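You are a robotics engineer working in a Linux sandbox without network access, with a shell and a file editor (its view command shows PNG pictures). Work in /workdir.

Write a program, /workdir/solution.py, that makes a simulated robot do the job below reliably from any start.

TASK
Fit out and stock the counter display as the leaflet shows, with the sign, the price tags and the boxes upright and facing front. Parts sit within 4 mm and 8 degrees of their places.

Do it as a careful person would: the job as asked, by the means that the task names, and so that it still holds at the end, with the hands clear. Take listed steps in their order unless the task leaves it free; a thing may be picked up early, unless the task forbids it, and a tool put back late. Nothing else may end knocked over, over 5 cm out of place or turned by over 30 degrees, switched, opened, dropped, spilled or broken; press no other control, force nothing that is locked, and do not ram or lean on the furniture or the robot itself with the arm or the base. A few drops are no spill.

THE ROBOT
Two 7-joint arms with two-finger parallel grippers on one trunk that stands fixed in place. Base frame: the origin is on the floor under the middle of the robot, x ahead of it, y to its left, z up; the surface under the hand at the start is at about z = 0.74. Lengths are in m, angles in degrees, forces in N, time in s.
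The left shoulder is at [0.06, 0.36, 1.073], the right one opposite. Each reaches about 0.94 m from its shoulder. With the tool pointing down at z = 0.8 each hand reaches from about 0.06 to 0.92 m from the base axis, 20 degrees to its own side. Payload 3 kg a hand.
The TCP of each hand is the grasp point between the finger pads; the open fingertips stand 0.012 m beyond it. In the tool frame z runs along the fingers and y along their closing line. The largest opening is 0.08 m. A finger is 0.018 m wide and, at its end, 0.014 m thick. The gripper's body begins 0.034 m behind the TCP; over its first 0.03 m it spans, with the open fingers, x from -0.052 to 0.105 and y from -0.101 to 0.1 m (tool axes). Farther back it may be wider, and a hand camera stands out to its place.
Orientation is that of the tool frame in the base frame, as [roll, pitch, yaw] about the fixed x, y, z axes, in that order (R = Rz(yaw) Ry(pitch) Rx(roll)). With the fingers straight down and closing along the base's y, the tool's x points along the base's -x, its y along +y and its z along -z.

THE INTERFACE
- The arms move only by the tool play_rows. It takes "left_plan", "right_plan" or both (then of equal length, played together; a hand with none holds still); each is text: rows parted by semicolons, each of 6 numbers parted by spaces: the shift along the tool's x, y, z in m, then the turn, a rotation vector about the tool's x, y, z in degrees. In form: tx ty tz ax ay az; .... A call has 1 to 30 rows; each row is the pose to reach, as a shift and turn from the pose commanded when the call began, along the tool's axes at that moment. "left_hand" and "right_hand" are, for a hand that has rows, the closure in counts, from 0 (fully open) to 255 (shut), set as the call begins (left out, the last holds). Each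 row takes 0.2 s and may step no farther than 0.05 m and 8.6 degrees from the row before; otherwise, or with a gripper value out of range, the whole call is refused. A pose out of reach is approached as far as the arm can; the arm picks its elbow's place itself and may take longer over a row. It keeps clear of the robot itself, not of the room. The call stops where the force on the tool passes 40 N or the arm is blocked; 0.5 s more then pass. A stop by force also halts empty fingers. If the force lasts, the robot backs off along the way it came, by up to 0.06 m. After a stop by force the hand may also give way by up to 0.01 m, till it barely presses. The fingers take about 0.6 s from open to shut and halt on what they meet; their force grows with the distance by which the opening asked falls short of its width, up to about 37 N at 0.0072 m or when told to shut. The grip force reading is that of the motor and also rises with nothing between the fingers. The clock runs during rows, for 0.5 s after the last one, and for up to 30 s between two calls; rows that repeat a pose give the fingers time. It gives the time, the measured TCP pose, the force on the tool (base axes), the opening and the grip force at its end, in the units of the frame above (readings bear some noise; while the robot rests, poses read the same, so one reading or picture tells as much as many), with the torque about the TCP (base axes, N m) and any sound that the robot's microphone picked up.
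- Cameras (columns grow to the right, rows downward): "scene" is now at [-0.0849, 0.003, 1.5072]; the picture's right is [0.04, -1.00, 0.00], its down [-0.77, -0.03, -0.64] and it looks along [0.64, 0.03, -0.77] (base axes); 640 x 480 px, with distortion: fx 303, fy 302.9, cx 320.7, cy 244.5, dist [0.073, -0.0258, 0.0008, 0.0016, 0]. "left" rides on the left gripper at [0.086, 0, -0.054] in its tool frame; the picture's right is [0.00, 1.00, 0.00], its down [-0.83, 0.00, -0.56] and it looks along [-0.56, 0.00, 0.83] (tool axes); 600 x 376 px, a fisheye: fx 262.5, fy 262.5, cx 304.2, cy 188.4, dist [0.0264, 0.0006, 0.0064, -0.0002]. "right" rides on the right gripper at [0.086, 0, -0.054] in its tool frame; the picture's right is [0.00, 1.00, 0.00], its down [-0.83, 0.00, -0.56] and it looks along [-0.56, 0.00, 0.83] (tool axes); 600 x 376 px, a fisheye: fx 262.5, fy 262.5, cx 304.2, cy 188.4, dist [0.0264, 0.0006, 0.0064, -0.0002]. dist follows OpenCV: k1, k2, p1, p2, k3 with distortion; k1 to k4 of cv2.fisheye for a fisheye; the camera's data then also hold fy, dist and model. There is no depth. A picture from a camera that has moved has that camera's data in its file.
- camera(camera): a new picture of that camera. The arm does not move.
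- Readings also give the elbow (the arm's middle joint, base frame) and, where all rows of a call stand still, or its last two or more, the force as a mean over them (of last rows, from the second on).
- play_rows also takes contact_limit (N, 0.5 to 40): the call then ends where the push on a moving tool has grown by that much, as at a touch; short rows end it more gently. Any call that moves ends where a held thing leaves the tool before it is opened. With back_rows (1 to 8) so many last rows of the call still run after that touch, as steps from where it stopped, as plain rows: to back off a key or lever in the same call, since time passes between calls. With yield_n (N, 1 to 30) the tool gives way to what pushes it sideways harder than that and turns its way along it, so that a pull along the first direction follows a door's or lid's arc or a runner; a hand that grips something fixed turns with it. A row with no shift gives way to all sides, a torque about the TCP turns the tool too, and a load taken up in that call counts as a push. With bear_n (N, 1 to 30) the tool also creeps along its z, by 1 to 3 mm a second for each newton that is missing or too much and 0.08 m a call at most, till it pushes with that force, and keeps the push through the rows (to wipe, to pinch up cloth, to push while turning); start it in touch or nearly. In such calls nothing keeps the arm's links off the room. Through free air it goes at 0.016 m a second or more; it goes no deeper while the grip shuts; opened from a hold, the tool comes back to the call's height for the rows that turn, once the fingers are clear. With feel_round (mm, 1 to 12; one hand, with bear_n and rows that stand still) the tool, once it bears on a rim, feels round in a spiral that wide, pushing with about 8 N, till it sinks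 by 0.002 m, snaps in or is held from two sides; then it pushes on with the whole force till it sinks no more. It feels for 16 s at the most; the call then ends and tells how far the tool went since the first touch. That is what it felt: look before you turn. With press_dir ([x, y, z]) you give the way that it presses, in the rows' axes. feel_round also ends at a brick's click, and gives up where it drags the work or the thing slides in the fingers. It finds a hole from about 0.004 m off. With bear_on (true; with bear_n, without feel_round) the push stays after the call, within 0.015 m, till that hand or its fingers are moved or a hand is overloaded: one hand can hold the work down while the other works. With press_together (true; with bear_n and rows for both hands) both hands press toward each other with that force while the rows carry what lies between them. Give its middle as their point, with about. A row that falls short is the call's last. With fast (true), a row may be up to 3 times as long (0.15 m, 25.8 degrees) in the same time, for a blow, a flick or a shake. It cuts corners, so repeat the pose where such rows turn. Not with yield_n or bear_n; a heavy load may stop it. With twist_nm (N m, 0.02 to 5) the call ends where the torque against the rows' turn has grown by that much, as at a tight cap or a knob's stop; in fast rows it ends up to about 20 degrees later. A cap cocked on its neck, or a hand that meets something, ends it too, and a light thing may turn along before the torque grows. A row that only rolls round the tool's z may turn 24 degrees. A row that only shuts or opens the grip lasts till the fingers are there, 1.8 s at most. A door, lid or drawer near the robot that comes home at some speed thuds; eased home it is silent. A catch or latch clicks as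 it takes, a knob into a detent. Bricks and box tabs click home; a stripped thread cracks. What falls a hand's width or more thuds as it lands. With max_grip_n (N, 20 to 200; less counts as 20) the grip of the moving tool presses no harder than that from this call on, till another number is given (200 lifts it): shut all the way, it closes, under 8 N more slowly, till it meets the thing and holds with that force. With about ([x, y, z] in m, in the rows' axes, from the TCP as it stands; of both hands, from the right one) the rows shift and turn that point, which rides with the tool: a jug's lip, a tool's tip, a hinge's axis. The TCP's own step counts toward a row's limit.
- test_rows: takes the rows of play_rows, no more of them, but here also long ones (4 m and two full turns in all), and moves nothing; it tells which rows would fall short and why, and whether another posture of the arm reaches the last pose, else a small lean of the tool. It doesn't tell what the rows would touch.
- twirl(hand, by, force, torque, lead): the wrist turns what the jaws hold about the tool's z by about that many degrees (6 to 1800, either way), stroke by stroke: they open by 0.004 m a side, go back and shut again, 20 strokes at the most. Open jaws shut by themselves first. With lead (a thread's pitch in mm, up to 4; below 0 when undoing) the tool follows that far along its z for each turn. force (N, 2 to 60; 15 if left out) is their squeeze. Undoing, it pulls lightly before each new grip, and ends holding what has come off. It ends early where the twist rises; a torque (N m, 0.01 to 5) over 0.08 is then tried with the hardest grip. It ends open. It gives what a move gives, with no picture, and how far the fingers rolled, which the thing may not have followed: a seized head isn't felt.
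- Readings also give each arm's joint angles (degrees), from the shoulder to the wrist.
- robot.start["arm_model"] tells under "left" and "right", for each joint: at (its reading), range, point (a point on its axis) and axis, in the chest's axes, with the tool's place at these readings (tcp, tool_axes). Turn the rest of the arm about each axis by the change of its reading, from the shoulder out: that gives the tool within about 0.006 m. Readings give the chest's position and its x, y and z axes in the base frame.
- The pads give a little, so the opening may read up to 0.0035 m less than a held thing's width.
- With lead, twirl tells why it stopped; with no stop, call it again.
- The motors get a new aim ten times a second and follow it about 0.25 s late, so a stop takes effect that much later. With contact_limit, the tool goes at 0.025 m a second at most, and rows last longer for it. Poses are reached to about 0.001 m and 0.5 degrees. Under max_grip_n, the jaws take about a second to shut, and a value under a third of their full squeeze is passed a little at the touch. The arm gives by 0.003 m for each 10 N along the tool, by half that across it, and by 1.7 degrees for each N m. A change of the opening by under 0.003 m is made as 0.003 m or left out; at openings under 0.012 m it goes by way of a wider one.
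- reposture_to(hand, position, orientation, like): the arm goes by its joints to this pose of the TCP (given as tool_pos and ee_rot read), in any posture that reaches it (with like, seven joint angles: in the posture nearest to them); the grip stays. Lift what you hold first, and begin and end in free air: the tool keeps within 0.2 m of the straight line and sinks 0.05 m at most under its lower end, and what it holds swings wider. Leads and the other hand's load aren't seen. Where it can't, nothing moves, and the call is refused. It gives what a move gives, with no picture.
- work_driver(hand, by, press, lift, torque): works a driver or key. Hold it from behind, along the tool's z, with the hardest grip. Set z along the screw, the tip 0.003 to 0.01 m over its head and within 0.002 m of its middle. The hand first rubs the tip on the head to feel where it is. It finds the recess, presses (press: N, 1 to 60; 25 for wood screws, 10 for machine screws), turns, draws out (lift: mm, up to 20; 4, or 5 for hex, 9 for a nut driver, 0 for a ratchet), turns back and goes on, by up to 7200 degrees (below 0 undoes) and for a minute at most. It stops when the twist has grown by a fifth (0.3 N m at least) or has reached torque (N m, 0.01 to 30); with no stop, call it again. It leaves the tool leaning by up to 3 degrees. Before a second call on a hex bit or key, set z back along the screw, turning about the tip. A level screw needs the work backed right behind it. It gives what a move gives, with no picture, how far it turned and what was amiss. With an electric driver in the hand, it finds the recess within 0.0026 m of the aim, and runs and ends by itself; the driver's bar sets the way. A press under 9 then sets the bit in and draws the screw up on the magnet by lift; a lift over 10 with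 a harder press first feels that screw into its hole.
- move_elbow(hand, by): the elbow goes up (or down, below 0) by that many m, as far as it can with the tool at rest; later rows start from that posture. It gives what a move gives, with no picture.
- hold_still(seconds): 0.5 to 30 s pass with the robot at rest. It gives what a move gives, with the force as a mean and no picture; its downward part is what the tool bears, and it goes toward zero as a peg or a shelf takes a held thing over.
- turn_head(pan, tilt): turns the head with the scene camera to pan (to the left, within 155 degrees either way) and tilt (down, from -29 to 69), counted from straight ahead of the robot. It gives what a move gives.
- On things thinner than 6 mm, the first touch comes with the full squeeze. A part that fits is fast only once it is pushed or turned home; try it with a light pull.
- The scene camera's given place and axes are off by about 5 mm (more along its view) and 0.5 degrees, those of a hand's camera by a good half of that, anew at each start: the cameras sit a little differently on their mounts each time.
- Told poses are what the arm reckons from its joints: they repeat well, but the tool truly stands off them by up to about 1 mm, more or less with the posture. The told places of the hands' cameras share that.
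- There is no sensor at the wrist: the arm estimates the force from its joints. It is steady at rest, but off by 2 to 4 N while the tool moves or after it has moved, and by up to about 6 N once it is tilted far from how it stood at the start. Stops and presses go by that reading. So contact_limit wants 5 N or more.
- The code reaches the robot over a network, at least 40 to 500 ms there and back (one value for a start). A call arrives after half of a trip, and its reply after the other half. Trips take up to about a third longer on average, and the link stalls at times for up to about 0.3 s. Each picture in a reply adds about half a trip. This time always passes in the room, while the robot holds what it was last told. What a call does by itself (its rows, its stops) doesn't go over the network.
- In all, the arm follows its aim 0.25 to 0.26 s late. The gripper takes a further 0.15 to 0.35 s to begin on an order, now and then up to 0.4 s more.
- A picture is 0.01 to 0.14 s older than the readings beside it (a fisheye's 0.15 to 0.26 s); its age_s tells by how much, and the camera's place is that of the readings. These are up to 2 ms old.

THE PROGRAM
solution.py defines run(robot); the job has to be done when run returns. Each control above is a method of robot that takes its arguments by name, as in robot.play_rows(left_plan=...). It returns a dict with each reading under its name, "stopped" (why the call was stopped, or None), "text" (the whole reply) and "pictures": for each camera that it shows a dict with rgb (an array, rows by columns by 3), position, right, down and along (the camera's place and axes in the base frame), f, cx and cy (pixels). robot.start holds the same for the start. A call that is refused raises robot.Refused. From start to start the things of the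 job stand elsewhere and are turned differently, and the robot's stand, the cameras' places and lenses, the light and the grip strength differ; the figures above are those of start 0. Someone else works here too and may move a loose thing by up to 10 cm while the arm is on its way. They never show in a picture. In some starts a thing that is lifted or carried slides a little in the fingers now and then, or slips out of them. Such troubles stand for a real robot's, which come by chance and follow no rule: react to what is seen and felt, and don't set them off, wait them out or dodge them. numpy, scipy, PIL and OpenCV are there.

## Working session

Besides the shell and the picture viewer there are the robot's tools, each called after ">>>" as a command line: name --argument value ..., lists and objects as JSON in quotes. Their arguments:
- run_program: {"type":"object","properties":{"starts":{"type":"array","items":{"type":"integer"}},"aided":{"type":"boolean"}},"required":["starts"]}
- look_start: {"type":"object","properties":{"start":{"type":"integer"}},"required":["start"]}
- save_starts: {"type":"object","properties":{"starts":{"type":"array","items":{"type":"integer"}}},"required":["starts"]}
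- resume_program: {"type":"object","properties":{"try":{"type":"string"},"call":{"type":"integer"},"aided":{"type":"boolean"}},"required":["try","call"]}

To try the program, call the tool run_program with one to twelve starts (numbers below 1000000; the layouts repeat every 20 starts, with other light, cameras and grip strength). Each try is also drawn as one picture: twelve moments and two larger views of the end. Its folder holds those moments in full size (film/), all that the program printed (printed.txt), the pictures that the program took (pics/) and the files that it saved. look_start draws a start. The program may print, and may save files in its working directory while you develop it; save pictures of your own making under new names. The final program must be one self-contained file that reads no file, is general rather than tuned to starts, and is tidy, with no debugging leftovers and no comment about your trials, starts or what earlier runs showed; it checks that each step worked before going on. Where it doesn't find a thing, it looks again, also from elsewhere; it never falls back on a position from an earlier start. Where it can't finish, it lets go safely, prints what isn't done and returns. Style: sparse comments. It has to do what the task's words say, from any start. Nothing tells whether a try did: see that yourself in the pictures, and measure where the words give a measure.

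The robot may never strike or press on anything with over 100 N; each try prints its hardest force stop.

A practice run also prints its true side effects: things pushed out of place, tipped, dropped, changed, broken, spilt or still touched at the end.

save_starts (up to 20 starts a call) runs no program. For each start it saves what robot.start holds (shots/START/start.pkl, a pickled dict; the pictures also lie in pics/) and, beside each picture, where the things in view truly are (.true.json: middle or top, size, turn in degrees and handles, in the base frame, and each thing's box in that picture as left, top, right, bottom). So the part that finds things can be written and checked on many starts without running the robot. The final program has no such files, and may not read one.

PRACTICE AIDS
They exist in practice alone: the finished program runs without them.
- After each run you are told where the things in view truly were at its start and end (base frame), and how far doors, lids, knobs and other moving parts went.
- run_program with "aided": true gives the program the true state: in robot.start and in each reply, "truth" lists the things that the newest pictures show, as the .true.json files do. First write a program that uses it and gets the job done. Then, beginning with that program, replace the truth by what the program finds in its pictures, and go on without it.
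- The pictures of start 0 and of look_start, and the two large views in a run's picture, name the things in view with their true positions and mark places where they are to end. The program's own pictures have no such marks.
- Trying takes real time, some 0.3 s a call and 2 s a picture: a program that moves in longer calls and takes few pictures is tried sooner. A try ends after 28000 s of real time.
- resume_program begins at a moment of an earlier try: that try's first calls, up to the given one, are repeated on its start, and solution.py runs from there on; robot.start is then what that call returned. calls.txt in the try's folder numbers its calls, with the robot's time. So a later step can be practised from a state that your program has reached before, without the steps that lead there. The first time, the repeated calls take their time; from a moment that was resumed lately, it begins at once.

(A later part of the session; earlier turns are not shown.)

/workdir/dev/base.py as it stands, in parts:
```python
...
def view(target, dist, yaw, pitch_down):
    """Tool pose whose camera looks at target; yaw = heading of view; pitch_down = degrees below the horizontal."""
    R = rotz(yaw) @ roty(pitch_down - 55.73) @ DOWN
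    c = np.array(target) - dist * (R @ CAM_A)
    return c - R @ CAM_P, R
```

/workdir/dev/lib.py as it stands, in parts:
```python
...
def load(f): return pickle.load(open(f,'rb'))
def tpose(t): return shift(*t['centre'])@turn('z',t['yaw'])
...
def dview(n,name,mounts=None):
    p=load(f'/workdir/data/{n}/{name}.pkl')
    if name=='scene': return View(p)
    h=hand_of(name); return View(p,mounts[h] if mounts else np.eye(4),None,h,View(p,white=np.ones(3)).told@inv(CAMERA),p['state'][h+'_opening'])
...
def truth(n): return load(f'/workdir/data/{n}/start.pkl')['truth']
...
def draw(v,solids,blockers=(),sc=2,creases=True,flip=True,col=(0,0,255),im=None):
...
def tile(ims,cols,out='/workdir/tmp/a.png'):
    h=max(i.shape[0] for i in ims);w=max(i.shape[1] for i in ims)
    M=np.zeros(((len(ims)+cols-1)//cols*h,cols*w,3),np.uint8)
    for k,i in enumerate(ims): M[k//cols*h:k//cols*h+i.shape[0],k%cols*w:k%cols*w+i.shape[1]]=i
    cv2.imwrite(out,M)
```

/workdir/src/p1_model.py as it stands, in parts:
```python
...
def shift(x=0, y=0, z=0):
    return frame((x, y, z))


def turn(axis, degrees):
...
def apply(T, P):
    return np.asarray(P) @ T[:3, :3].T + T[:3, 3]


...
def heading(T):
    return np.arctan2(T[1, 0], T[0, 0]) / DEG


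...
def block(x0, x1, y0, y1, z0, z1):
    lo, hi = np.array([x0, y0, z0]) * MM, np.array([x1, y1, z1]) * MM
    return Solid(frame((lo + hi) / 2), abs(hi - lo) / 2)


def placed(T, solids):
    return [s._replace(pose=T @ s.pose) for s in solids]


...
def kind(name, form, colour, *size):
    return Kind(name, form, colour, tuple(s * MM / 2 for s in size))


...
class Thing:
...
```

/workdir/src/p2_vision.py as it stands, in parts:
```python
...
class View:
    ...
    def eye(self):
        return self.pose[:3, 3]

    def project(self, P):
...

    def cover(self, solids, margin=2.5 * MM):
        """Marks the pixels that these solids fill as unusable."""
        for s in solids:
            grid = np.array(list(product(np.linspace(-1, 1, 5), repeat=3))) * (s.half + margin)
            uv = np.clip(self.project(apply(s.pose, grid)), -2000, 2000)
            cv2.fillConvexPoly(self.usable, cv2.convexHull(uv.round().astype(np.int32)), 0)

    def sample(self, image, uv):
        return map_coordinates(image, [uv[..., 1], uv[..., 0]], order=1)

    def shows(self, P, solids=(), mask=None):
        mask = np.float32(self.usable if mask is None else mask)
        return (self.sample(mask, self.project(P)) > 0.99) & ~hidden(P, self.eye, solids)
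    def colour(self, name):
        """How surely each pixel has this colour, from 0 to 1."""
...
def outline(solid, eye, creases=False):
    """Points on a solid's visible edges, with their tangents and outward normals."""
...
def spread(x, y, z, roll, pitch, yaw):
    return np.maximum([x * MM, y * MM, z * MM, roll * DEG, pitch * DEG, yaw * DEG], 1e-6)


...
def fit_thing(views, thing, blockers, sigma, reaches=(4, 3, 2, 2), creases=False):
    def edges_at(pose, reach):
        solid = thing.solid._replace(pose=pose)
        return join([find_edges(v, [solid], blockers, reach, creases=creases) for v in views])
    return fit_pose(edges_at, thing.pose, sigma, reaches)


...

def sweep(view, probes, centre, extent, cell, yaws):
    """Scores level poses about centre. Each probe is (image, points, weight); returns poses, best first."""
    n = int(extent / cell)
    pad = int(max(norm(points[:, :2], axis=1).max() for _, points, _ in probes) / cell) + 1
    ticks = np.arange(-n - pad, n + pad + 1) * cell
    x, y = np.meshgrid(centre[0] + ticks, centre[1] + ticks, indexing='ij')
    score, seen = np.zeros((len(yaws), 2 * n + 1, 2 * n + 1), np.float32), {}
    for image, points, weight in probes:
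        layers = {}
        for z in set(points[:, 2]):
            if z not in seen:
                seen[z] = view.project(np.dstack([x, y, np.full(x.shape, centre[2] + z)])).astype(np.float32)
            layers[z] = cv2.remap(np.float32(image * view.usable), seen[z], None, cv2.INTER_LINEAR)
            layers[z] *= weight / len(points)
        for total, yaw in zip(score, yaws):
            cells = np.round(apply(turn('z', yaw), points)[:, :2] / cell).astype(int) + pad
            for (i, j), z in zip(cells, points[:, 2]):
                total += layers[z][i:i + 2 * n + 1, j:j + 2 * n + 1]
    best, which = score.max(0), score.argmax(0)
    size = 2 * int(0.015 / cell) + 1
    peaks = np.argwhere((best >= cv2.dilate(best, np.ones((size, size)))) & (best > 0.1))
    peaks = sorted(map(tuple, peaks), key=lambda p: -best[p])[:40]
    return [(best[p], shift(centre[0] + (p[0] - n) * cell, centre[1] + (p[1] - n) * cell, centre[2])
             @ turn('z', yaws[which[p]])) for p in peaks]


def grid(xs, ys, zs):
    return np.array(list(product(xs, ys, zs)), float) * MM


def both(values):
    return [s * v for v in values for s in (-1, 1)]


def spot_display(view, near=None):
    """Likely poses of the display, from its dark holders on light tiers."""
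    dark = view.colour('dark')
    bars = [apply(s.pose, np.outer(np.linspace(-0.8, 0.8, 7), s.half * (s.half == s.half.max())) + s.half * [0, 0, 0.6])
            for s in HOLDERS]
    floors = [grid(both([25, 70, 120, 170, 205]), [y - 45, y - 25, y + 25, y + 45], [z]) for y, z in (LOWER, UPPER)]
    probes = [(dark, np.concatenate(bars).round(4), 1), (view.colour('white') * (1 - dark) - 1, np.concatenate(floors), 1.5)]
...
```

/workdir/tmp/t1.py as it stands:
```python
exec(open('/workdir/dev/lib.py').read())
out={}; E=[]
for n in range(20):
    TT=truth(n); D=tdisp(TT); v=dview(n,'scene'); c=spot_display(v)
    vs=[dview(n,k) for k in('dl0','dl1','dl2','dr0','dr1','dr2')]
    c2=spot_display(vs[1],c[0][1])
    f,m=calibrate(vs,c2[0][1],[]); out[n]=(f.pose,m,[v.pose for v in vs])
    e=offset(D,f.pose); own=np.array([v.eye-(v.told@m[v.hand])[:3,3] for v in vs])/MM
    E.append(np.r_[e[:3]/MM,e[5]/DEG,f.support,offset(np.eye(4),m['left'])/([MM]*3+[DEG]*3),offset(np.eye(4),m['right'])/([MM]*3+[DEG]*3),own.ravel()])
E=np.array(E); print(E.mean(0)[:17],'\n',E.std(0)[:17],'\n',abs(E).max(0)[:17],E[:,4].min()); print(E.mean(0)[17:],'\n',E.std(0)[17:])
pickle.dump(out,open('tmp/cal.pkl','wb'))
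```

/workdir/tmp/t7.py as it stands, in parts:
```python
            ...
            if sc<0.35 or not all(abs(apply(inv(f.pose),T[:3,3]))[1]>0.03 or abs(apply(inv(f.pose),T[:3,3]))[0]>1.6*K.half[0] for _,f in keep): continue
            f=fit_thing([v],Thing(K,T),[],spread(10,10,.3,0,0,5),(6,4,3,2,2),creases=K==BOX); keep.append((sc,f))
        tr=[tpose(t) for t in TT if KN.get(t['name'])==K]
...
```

View /workdir/tmp/a.png

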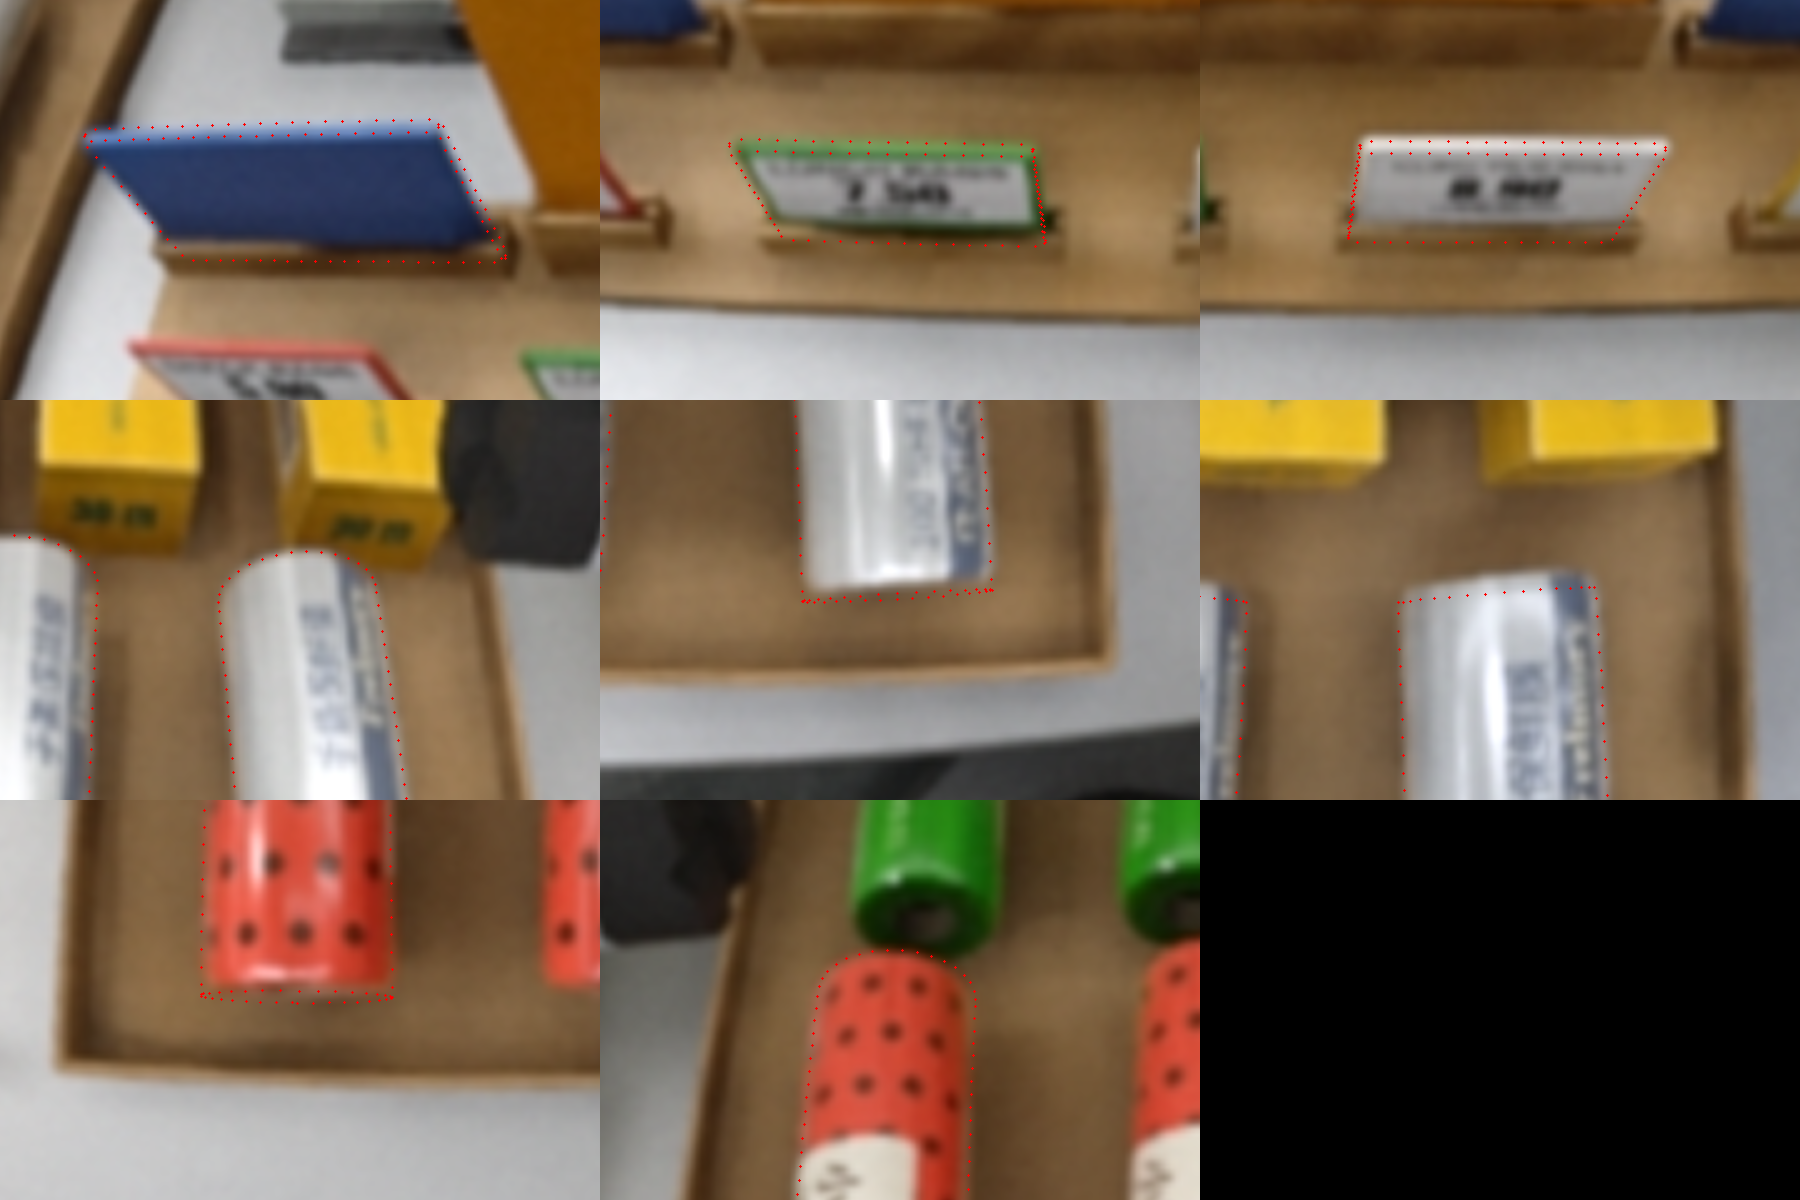

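```bash
cd /workdir && python3 - <<'E'
s=open('src/p2_vision.py').read()
a=s.index('    def cover('); b=s.index('    def sample(')
s=s[:a]+'''    def cover(self, solids, margin=2.5 * MM):
        """Marks the pixels that these solids fill as unusable."""
        corners = np.array(list(product((-1, 0, 1), repeat=3)))
        for s in solids:
            size = s.half + margin
            pieces = int(size.max() / 0.008) + 1
            along = np.eye(3)[size.argmax()] * size / pieces
            for k in range(1 - pieces, pieces, 2):
                uv = self.project(apply(s.pose, corners * (size - along * (pieces - 1)) + k * along))
                cv2.fillConvexPoly(self.usable, cv2.convexHull(uv.clip(-2000, 2000).round().astype(np.int32)), 0)

'''+s[b:]
a=s.index('def sweep(')
s=s[:a]+'''def sweep(view, probes, centre, extent, cell, yaws):
    """Scores level poses about centre by probes of (image, points that should be lit in it); best first."""
    n = int(extent / cell)
    pad = int(max(norm(points[:, :2], axis=1).max() for _, points in probes) / cell) + 1
    ticks = np.arange(-n - pad, n + pad + 1) * cell
    x, y = np.meshgrid(centre[0] + ticks, centre[1] + ticks, indexing='ij')
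    score, pixels = np.ones((len(yaws), 2 * n + 1, 2 * n + 1), np.float32), {}
    for image, points in probes:
        image, layers = np.float32(np.where(view.usable, image, 0.3)), {}
        for z in set(points[:, 2]):
            if z not in pixels:
                pixels[z] = view.project(np.dstack([x, y, np.full(x.shape, centre[2] + z)])).astype(np.float32)
            layers[z] = cv2.remap(image, pixels[z], None, cv2.INTER_LINEAR, borderValue=0.3)
        for plane, yaw in zip(score, yaws):
            cells = np.round(apply(turn('z', yaw), points)[:, :2] / cell).astype(int) + pad
            total = np.zeros_like(plane)
            for (i, j), z in zip(cells, points[:, 2]):
                total += layers[z][i:i + 2 * n + 1, j:j + 2 * n + 1]
            plane *= total / len(points)
    score = np.array([cv2.GaussianBlur(plane, (0, 0), 0.7) for plane in score])
    best, which, found = score.max(0), score.argmax(0), []
    x, y = x[pad:-pad, pad:-pad], y[pad:-pad, pad:-pad]
    length = norm(probes[0][1][:, :2], axis=1).max()
    while len(found) < 8 and best.max() > 0.15:
        p = np.unravel_index(best.argmax(), best.shape)
        pose = shift(x[p], y[p], centre[2]) @ turn('z', yaws[which[p]])
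        found.append((best[p], pose))
        local = abs(np.dstack([x - x[p], y - y[p]]) @ pose[:2, :2])
        best[(local[..., 0] < 1.7 * length) & (local[..., 1] < 0.035)] = 0
    return found


def grid(xs, ys, zs):
    return np.array(list(product(xs, ys, zs)), float) * MM


def both(values):
    return [s * v for v in values for s in (-1, 1)]


def spot_display(view, near=None):
    """Likely poses of the display, from its dark holders on light tiers."""
    dark = view.colour('dark')
    bars = [apply(s.pose, np.outer(np.linspace(-0.8, 0.8, 7), s.half * (s.half == s.half.max())) + s.half * [0, 0, 0.6])
            for s in HOLDERS]
    floors = [grid(both([25, 70, 120, 170, 205]), [y - 45, y - 25, y + 25, y + 45], [z]) for y, z in (LOWER, UPPER)]
    probes = [(dark, np.concatenate(bars).round(4)), (view.colour('white') * (1 - dark), np.concatenate(floors))]
    if near is None:
        return sweep(view, probes, (0.65, 0, TABLE), 0.45, 4 * MM, np.arange(0, 360, 3))
    return sweep(view, probes, near[:3, 3], 0.05, 2 * MM, heading(near) + np.arange(-6, 6.1, 1))


def colour_probes(view, kind, gap):
    """What a thing of this kind should look like, gap mm inside and outside its outline."""
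    a, b, c = np.array(kind.half) / MM
    own, along = view.colour(kind.colour), np.linspace(gap - a, a - gap, 9)
    if kind.form == 'plate':
        face = grid(along, [0], [c - 1.5 * gap, c / 2, 0])
        around = np.r_[grid(both([a + gap]), [0], [0, c / 2, c - gap]), grid(along[1::2], [0], [c + 3 * gap])]
        if kind in (SIGN, DIVIDER):
            return [(own, face), (1 - own, around)]
        wood = np.maximum(view.colour('wood'), view.colour('orange'))
        rim = np.r_[grid(along, [0], [c]), grid(both([a - 1.5]), [0], [0, c / 2])]
        board = grid(along[::2], both([16]), [-c])
        return [(own, rim), (1 - wood, face), (wood, around[:6]), (np.maximum(wood, 0.4), np.r_[around[6:], board])]
    if kind.form == 'box':
        around = np.r_[grid(along[::2], both([b + 12]), [c]), grid(both([a + 2 * gap]), [-12, 0, 12], [c])]
        return [(own, grid(along, [gap - b, 0, b - gap], [c])), (1 - 0.7 * own, around)]
    inside = grid(both([15, 45, 75, a - gap] if kind == SILVER else [60, 75, a - gap]), [gap + 2 - b, 0, b - gap - 2], [8])
    around = np.r_[grid(along[::2], both([b + gap + 3]), [0]), grid(both([a + 2 * gap]), [-10, 0, 10], [18])]
    return [(own, inside), (1 - own, around)]


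def footing(kind):
    """Height of a thing's middle in the rack or on a tray."""
    return TABLE + kind.half[2] + (10 * MM if kind.form == 'plate' else 3.8 * MM)


def spot(view, kind, centre, extent, cell):
    """Likely poses of things of this kind that stand at the height of centre, best first."""
    return sweep(view, colour_probes(view, kind, 1.5 * cell / MM), centre, extent, cell, np.arange(0, 180, 3))


def holder(thing):
    """The slotted holder round a standing plate's foot."""
    a, _, c = np.array(thing.kind.half) / MM
    return placed(thing.pose, [block(-a - 5, a + 5, -5.7, 5.7, -c - 1, (30 if thing.kind == SIGN else 15) - c)])

'''
open('src/p2_vision.py','w').write(s)
s=open('tmp/t7.py').read()
s=s.replace("Thing(K,T),[],","Thing(K,T),holder(Thing(K,T)) if K.form=='plate' else [],").replace("sc<0.35","sc<0.2").replace("if n%2:","if n%3==1:")
open('tmp/t7.py','w').write(s)
E
python3 tmp/t1.py | head -3;  time python3 tmp/t7.py
```

```text
[ 0.02 -0.07 -0.    0.14  0.75  0.7   0.97 -1.86  0.03  0.05 -0.08 -0.36  1.38 -1.13  0.08  0.07 -0.01] 
 [0.63 0.68 0.27 0.35 0.02 1.99 1.12 2.5  0.19 0.18 0.12 1.72 2.29 3.33 0.15 0.17 0.16] 
 [1.44 1.22 0.6  0.66 0.8  4.68 3.42 5.75 0.36 0.34 0.34 3.59 5.4  8.05 0.44 0.32 0.41] 0.7233904885150437
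 1 sig 0.60,0.82/0.50,0.29|div 0.89,1.00/0.30,0.42|yel 0.31,0.62/|gre 0.32,0.92/|whi 0.66,1.00/0.45,0.34|red 0.37,0.61/|box 0.82,0.74/0.53,0.15|sil 0.93,0.84/0.52,0.78|red 0.95,0.78/0.60,0.26|gre 0.96,0.77/0.71,0.27|
 4 sig 0.62,0.96/0.48,0.43|div 0.93,1.00/0.30,0.40|yel 0.38,0.80/|gre 0.35,0.97/|whi 0.65,1.00/0.43,0.44|red 0.36,0.74/0.23,0.52|box 0.86,0.74/0.54,0.14|sil 0.96,0.82/0.55,0.39|red 0.94,0.74/0.59,0.21|gre 0.92,0.77/0.65,0.16|
 7 sig 0.60,1.00/0.48,0.31|div 0.93,1.00/0.29,0.26|yel 0.40,0.78/|gre 0.34,0.92/|whi 0.66,1.00/0.46,0.38|red 0.39,0.70/|box 0.81,0.73/0.55,0.14|sil 0.97,0.84/0.51,0.33|red 0.94,0.80/0.60,0.23|gre 0.91,0.76/0.71,0.17|
10 sig 0.60,1.00/0.47,0.44|div 0.94,1.00/0.30,0.41|yel 0.41,0.82/|gre 0.35,1.00/|whi 0.68,1.00/0.45,0.38|red 0.35,0.76/|box 0.77,0.72/0.53,0.13|sil 0.96,0.83/0.55,0.37|red 0.97,0.77/0.59,0.25|gre 0.95,0.72/0.73,0.29|
13 sig 0.59,0.97/0.48,0.45|div 0.94,0.80/0.29,0.35|yel 0.37,0.81/|gre 0.37,0.87/|whi 0.67,1.00/0.46,0.34|red 0.36,0.74/|box 0.69,0.74/0.49,0.18|sil 0.96,0.84/0.51,0.30|red 0.96,0.71/0.61,0.32|gre 0.89,0.69/0.70,0.24|
16 sig 0.62,1.00/0.46,0.34|div 0.93,0.98/0.29,0.40|yel 0.35,0.81/|gre 0.33,0.95/|whi 0.66,1.00/0.45,0.36|red 0.38,0.61/|box 0.79,0.75/0.50,0.10|sil 0.97,0.84/0.57,0.37|red 0.94,0.82/0.62,0.24|gre 0.88,0.72/0.65,0.20|
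19 sig 0.60,0.84/0.51,0.37|div 0.92,0.98/0.29,0.36|yel 0.32,0.69/|gre 0.25,0.88/|whi 0.63,1.00/0.44,0.42|red 0.39,0.60/|box 0.82,0.73/0.54,0.13|sil 0.93,0.85/0.54,0.35|red 0.97,0.82/0.62,0.22|gre 0.92,0.78/0.72,0.28|
sign 20 [ 0.62  1.16 -0.   -0.34  0.99] [0.54 0.83 0.02 0.45 0.06] [1.53 2.71 0.07 0.93 1.  ]
divider 40 [ 0.65  0.66 -0.01 -0.25  1.  ] [1.16 1.23 0.   0.58 0.04] [2.98 3.71 0.01 1.6  1.  ]
yellow tag 20 [ 0.79 -2.16 -0.    5.01  0.8 ] [0.86 0.88 0.   0.44 0.06] [1.95 4.45 0.01 6.14 0.84]
green tag 20 [ 0.34  0.89 -0.   -0.26  0.95] [0.84 0.92 0.01 0.42 0.04] [1.83 2.47 0.01 1.08 1.  ]
white tag 20 [ 0.7   1.03  0.   -0.25  1.  ] [0.71 0.81 0.   0.4  0.  ] [2.05 1.99 0.01 1.07 1.  ]
red tag 20 [ 0.65 -2.02 -0.   -4.99  0.71] [98.69  1.38  0.    9.05  0.11] [453.42   5.45   0.01  46.01   0.83]
box 80 [ 0.91  0.01  0.31 -0.02  0.89] [1.07 0.73 0.01 0.32 0.09] [4.84 1.83 0.33 0.66 1.  ]
silver roll 60 [ 2.89 -0.41 -0.21  0.01  0.86] [0.65 0.7  0.   0.28 0.02] [5.01 2.31 0.23 0.65 0.94]
red roll 20 [-2.2  -0.71 -0.24  0.17  0.85] [0.95 0.97 0.01 0.29 0.04] [3.42 2.55 0.25 0.67 0.9 ]
real	0m37.747s
user	0m36.340s
sys	0m2.011s
```

```bash
cd /workdir && cat >> dev/lib.py <<'E'
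def crop(v,solids,P,w=60,h=40,sc=5,more=()):
    im=draw(v,solids,sc=sc,flip=False); im=draw(v,more,sc=sc,flip=False,col=(0,255,0),im=im); u=v.project(np.array([P]))[0]*sc
    im=np.pad(im,((900,900),(900,900),(0,0))); x,y=int(u[0])+900,int(u[1])+900
    return np.ascontiguousarray(im[y-h*sc:y+h*sc,x-w*sc:x+w*sc][::-1,::-1])
E
cat > tmp/t8.py <<'E'
exec(open('/workdir/dev/lib.py').read())
cal=load('tmp/cal.pkl'); ims=[]
for n in (10,4):
  TT=truth(n); m=cal[n][1]; v=dview(n,'rackl',m)
  for c in ('red','yellow'):
    t=[t for t in TT if t['name']==c+' price tag'][0]; K=TAGS[c]; T0=tpose(t)
    sc,T=spot(v,K,T0[:3,3],0.05,2*MM)[0]; f=fit_thing([v],Thing(K,T),holder(Thing(K,T)),spread(10,10,.3,0,0,5),(6,4,3,2,2))
    print(heading(T0),heading(T),heading(f.pose),f.error/([MM]*3+[DEG]*3))
    ims.append(crop(v,[Thing(K,T0).solid],T0[:3,3],45,25,8,[Thing(K,f.pose).solid]))
tile(ims,2)
E
python3 tmp/t8.py
```

```text
-90.0 90.0 85.5370991362077 [1.21 0.71 0.3  0.   0.   1.15]
-90.0 90.0 95.16542743131035 [1.25 0.7  0.3  0.   0.   1.03]
-88.0 93.0 86.807966752892 [1.2  0.73 0.3  0.   0.   1.11]
-88.0 90.0 97.31532864877173 [1.18 0.61 0.3  0.   0.   0.97]
```

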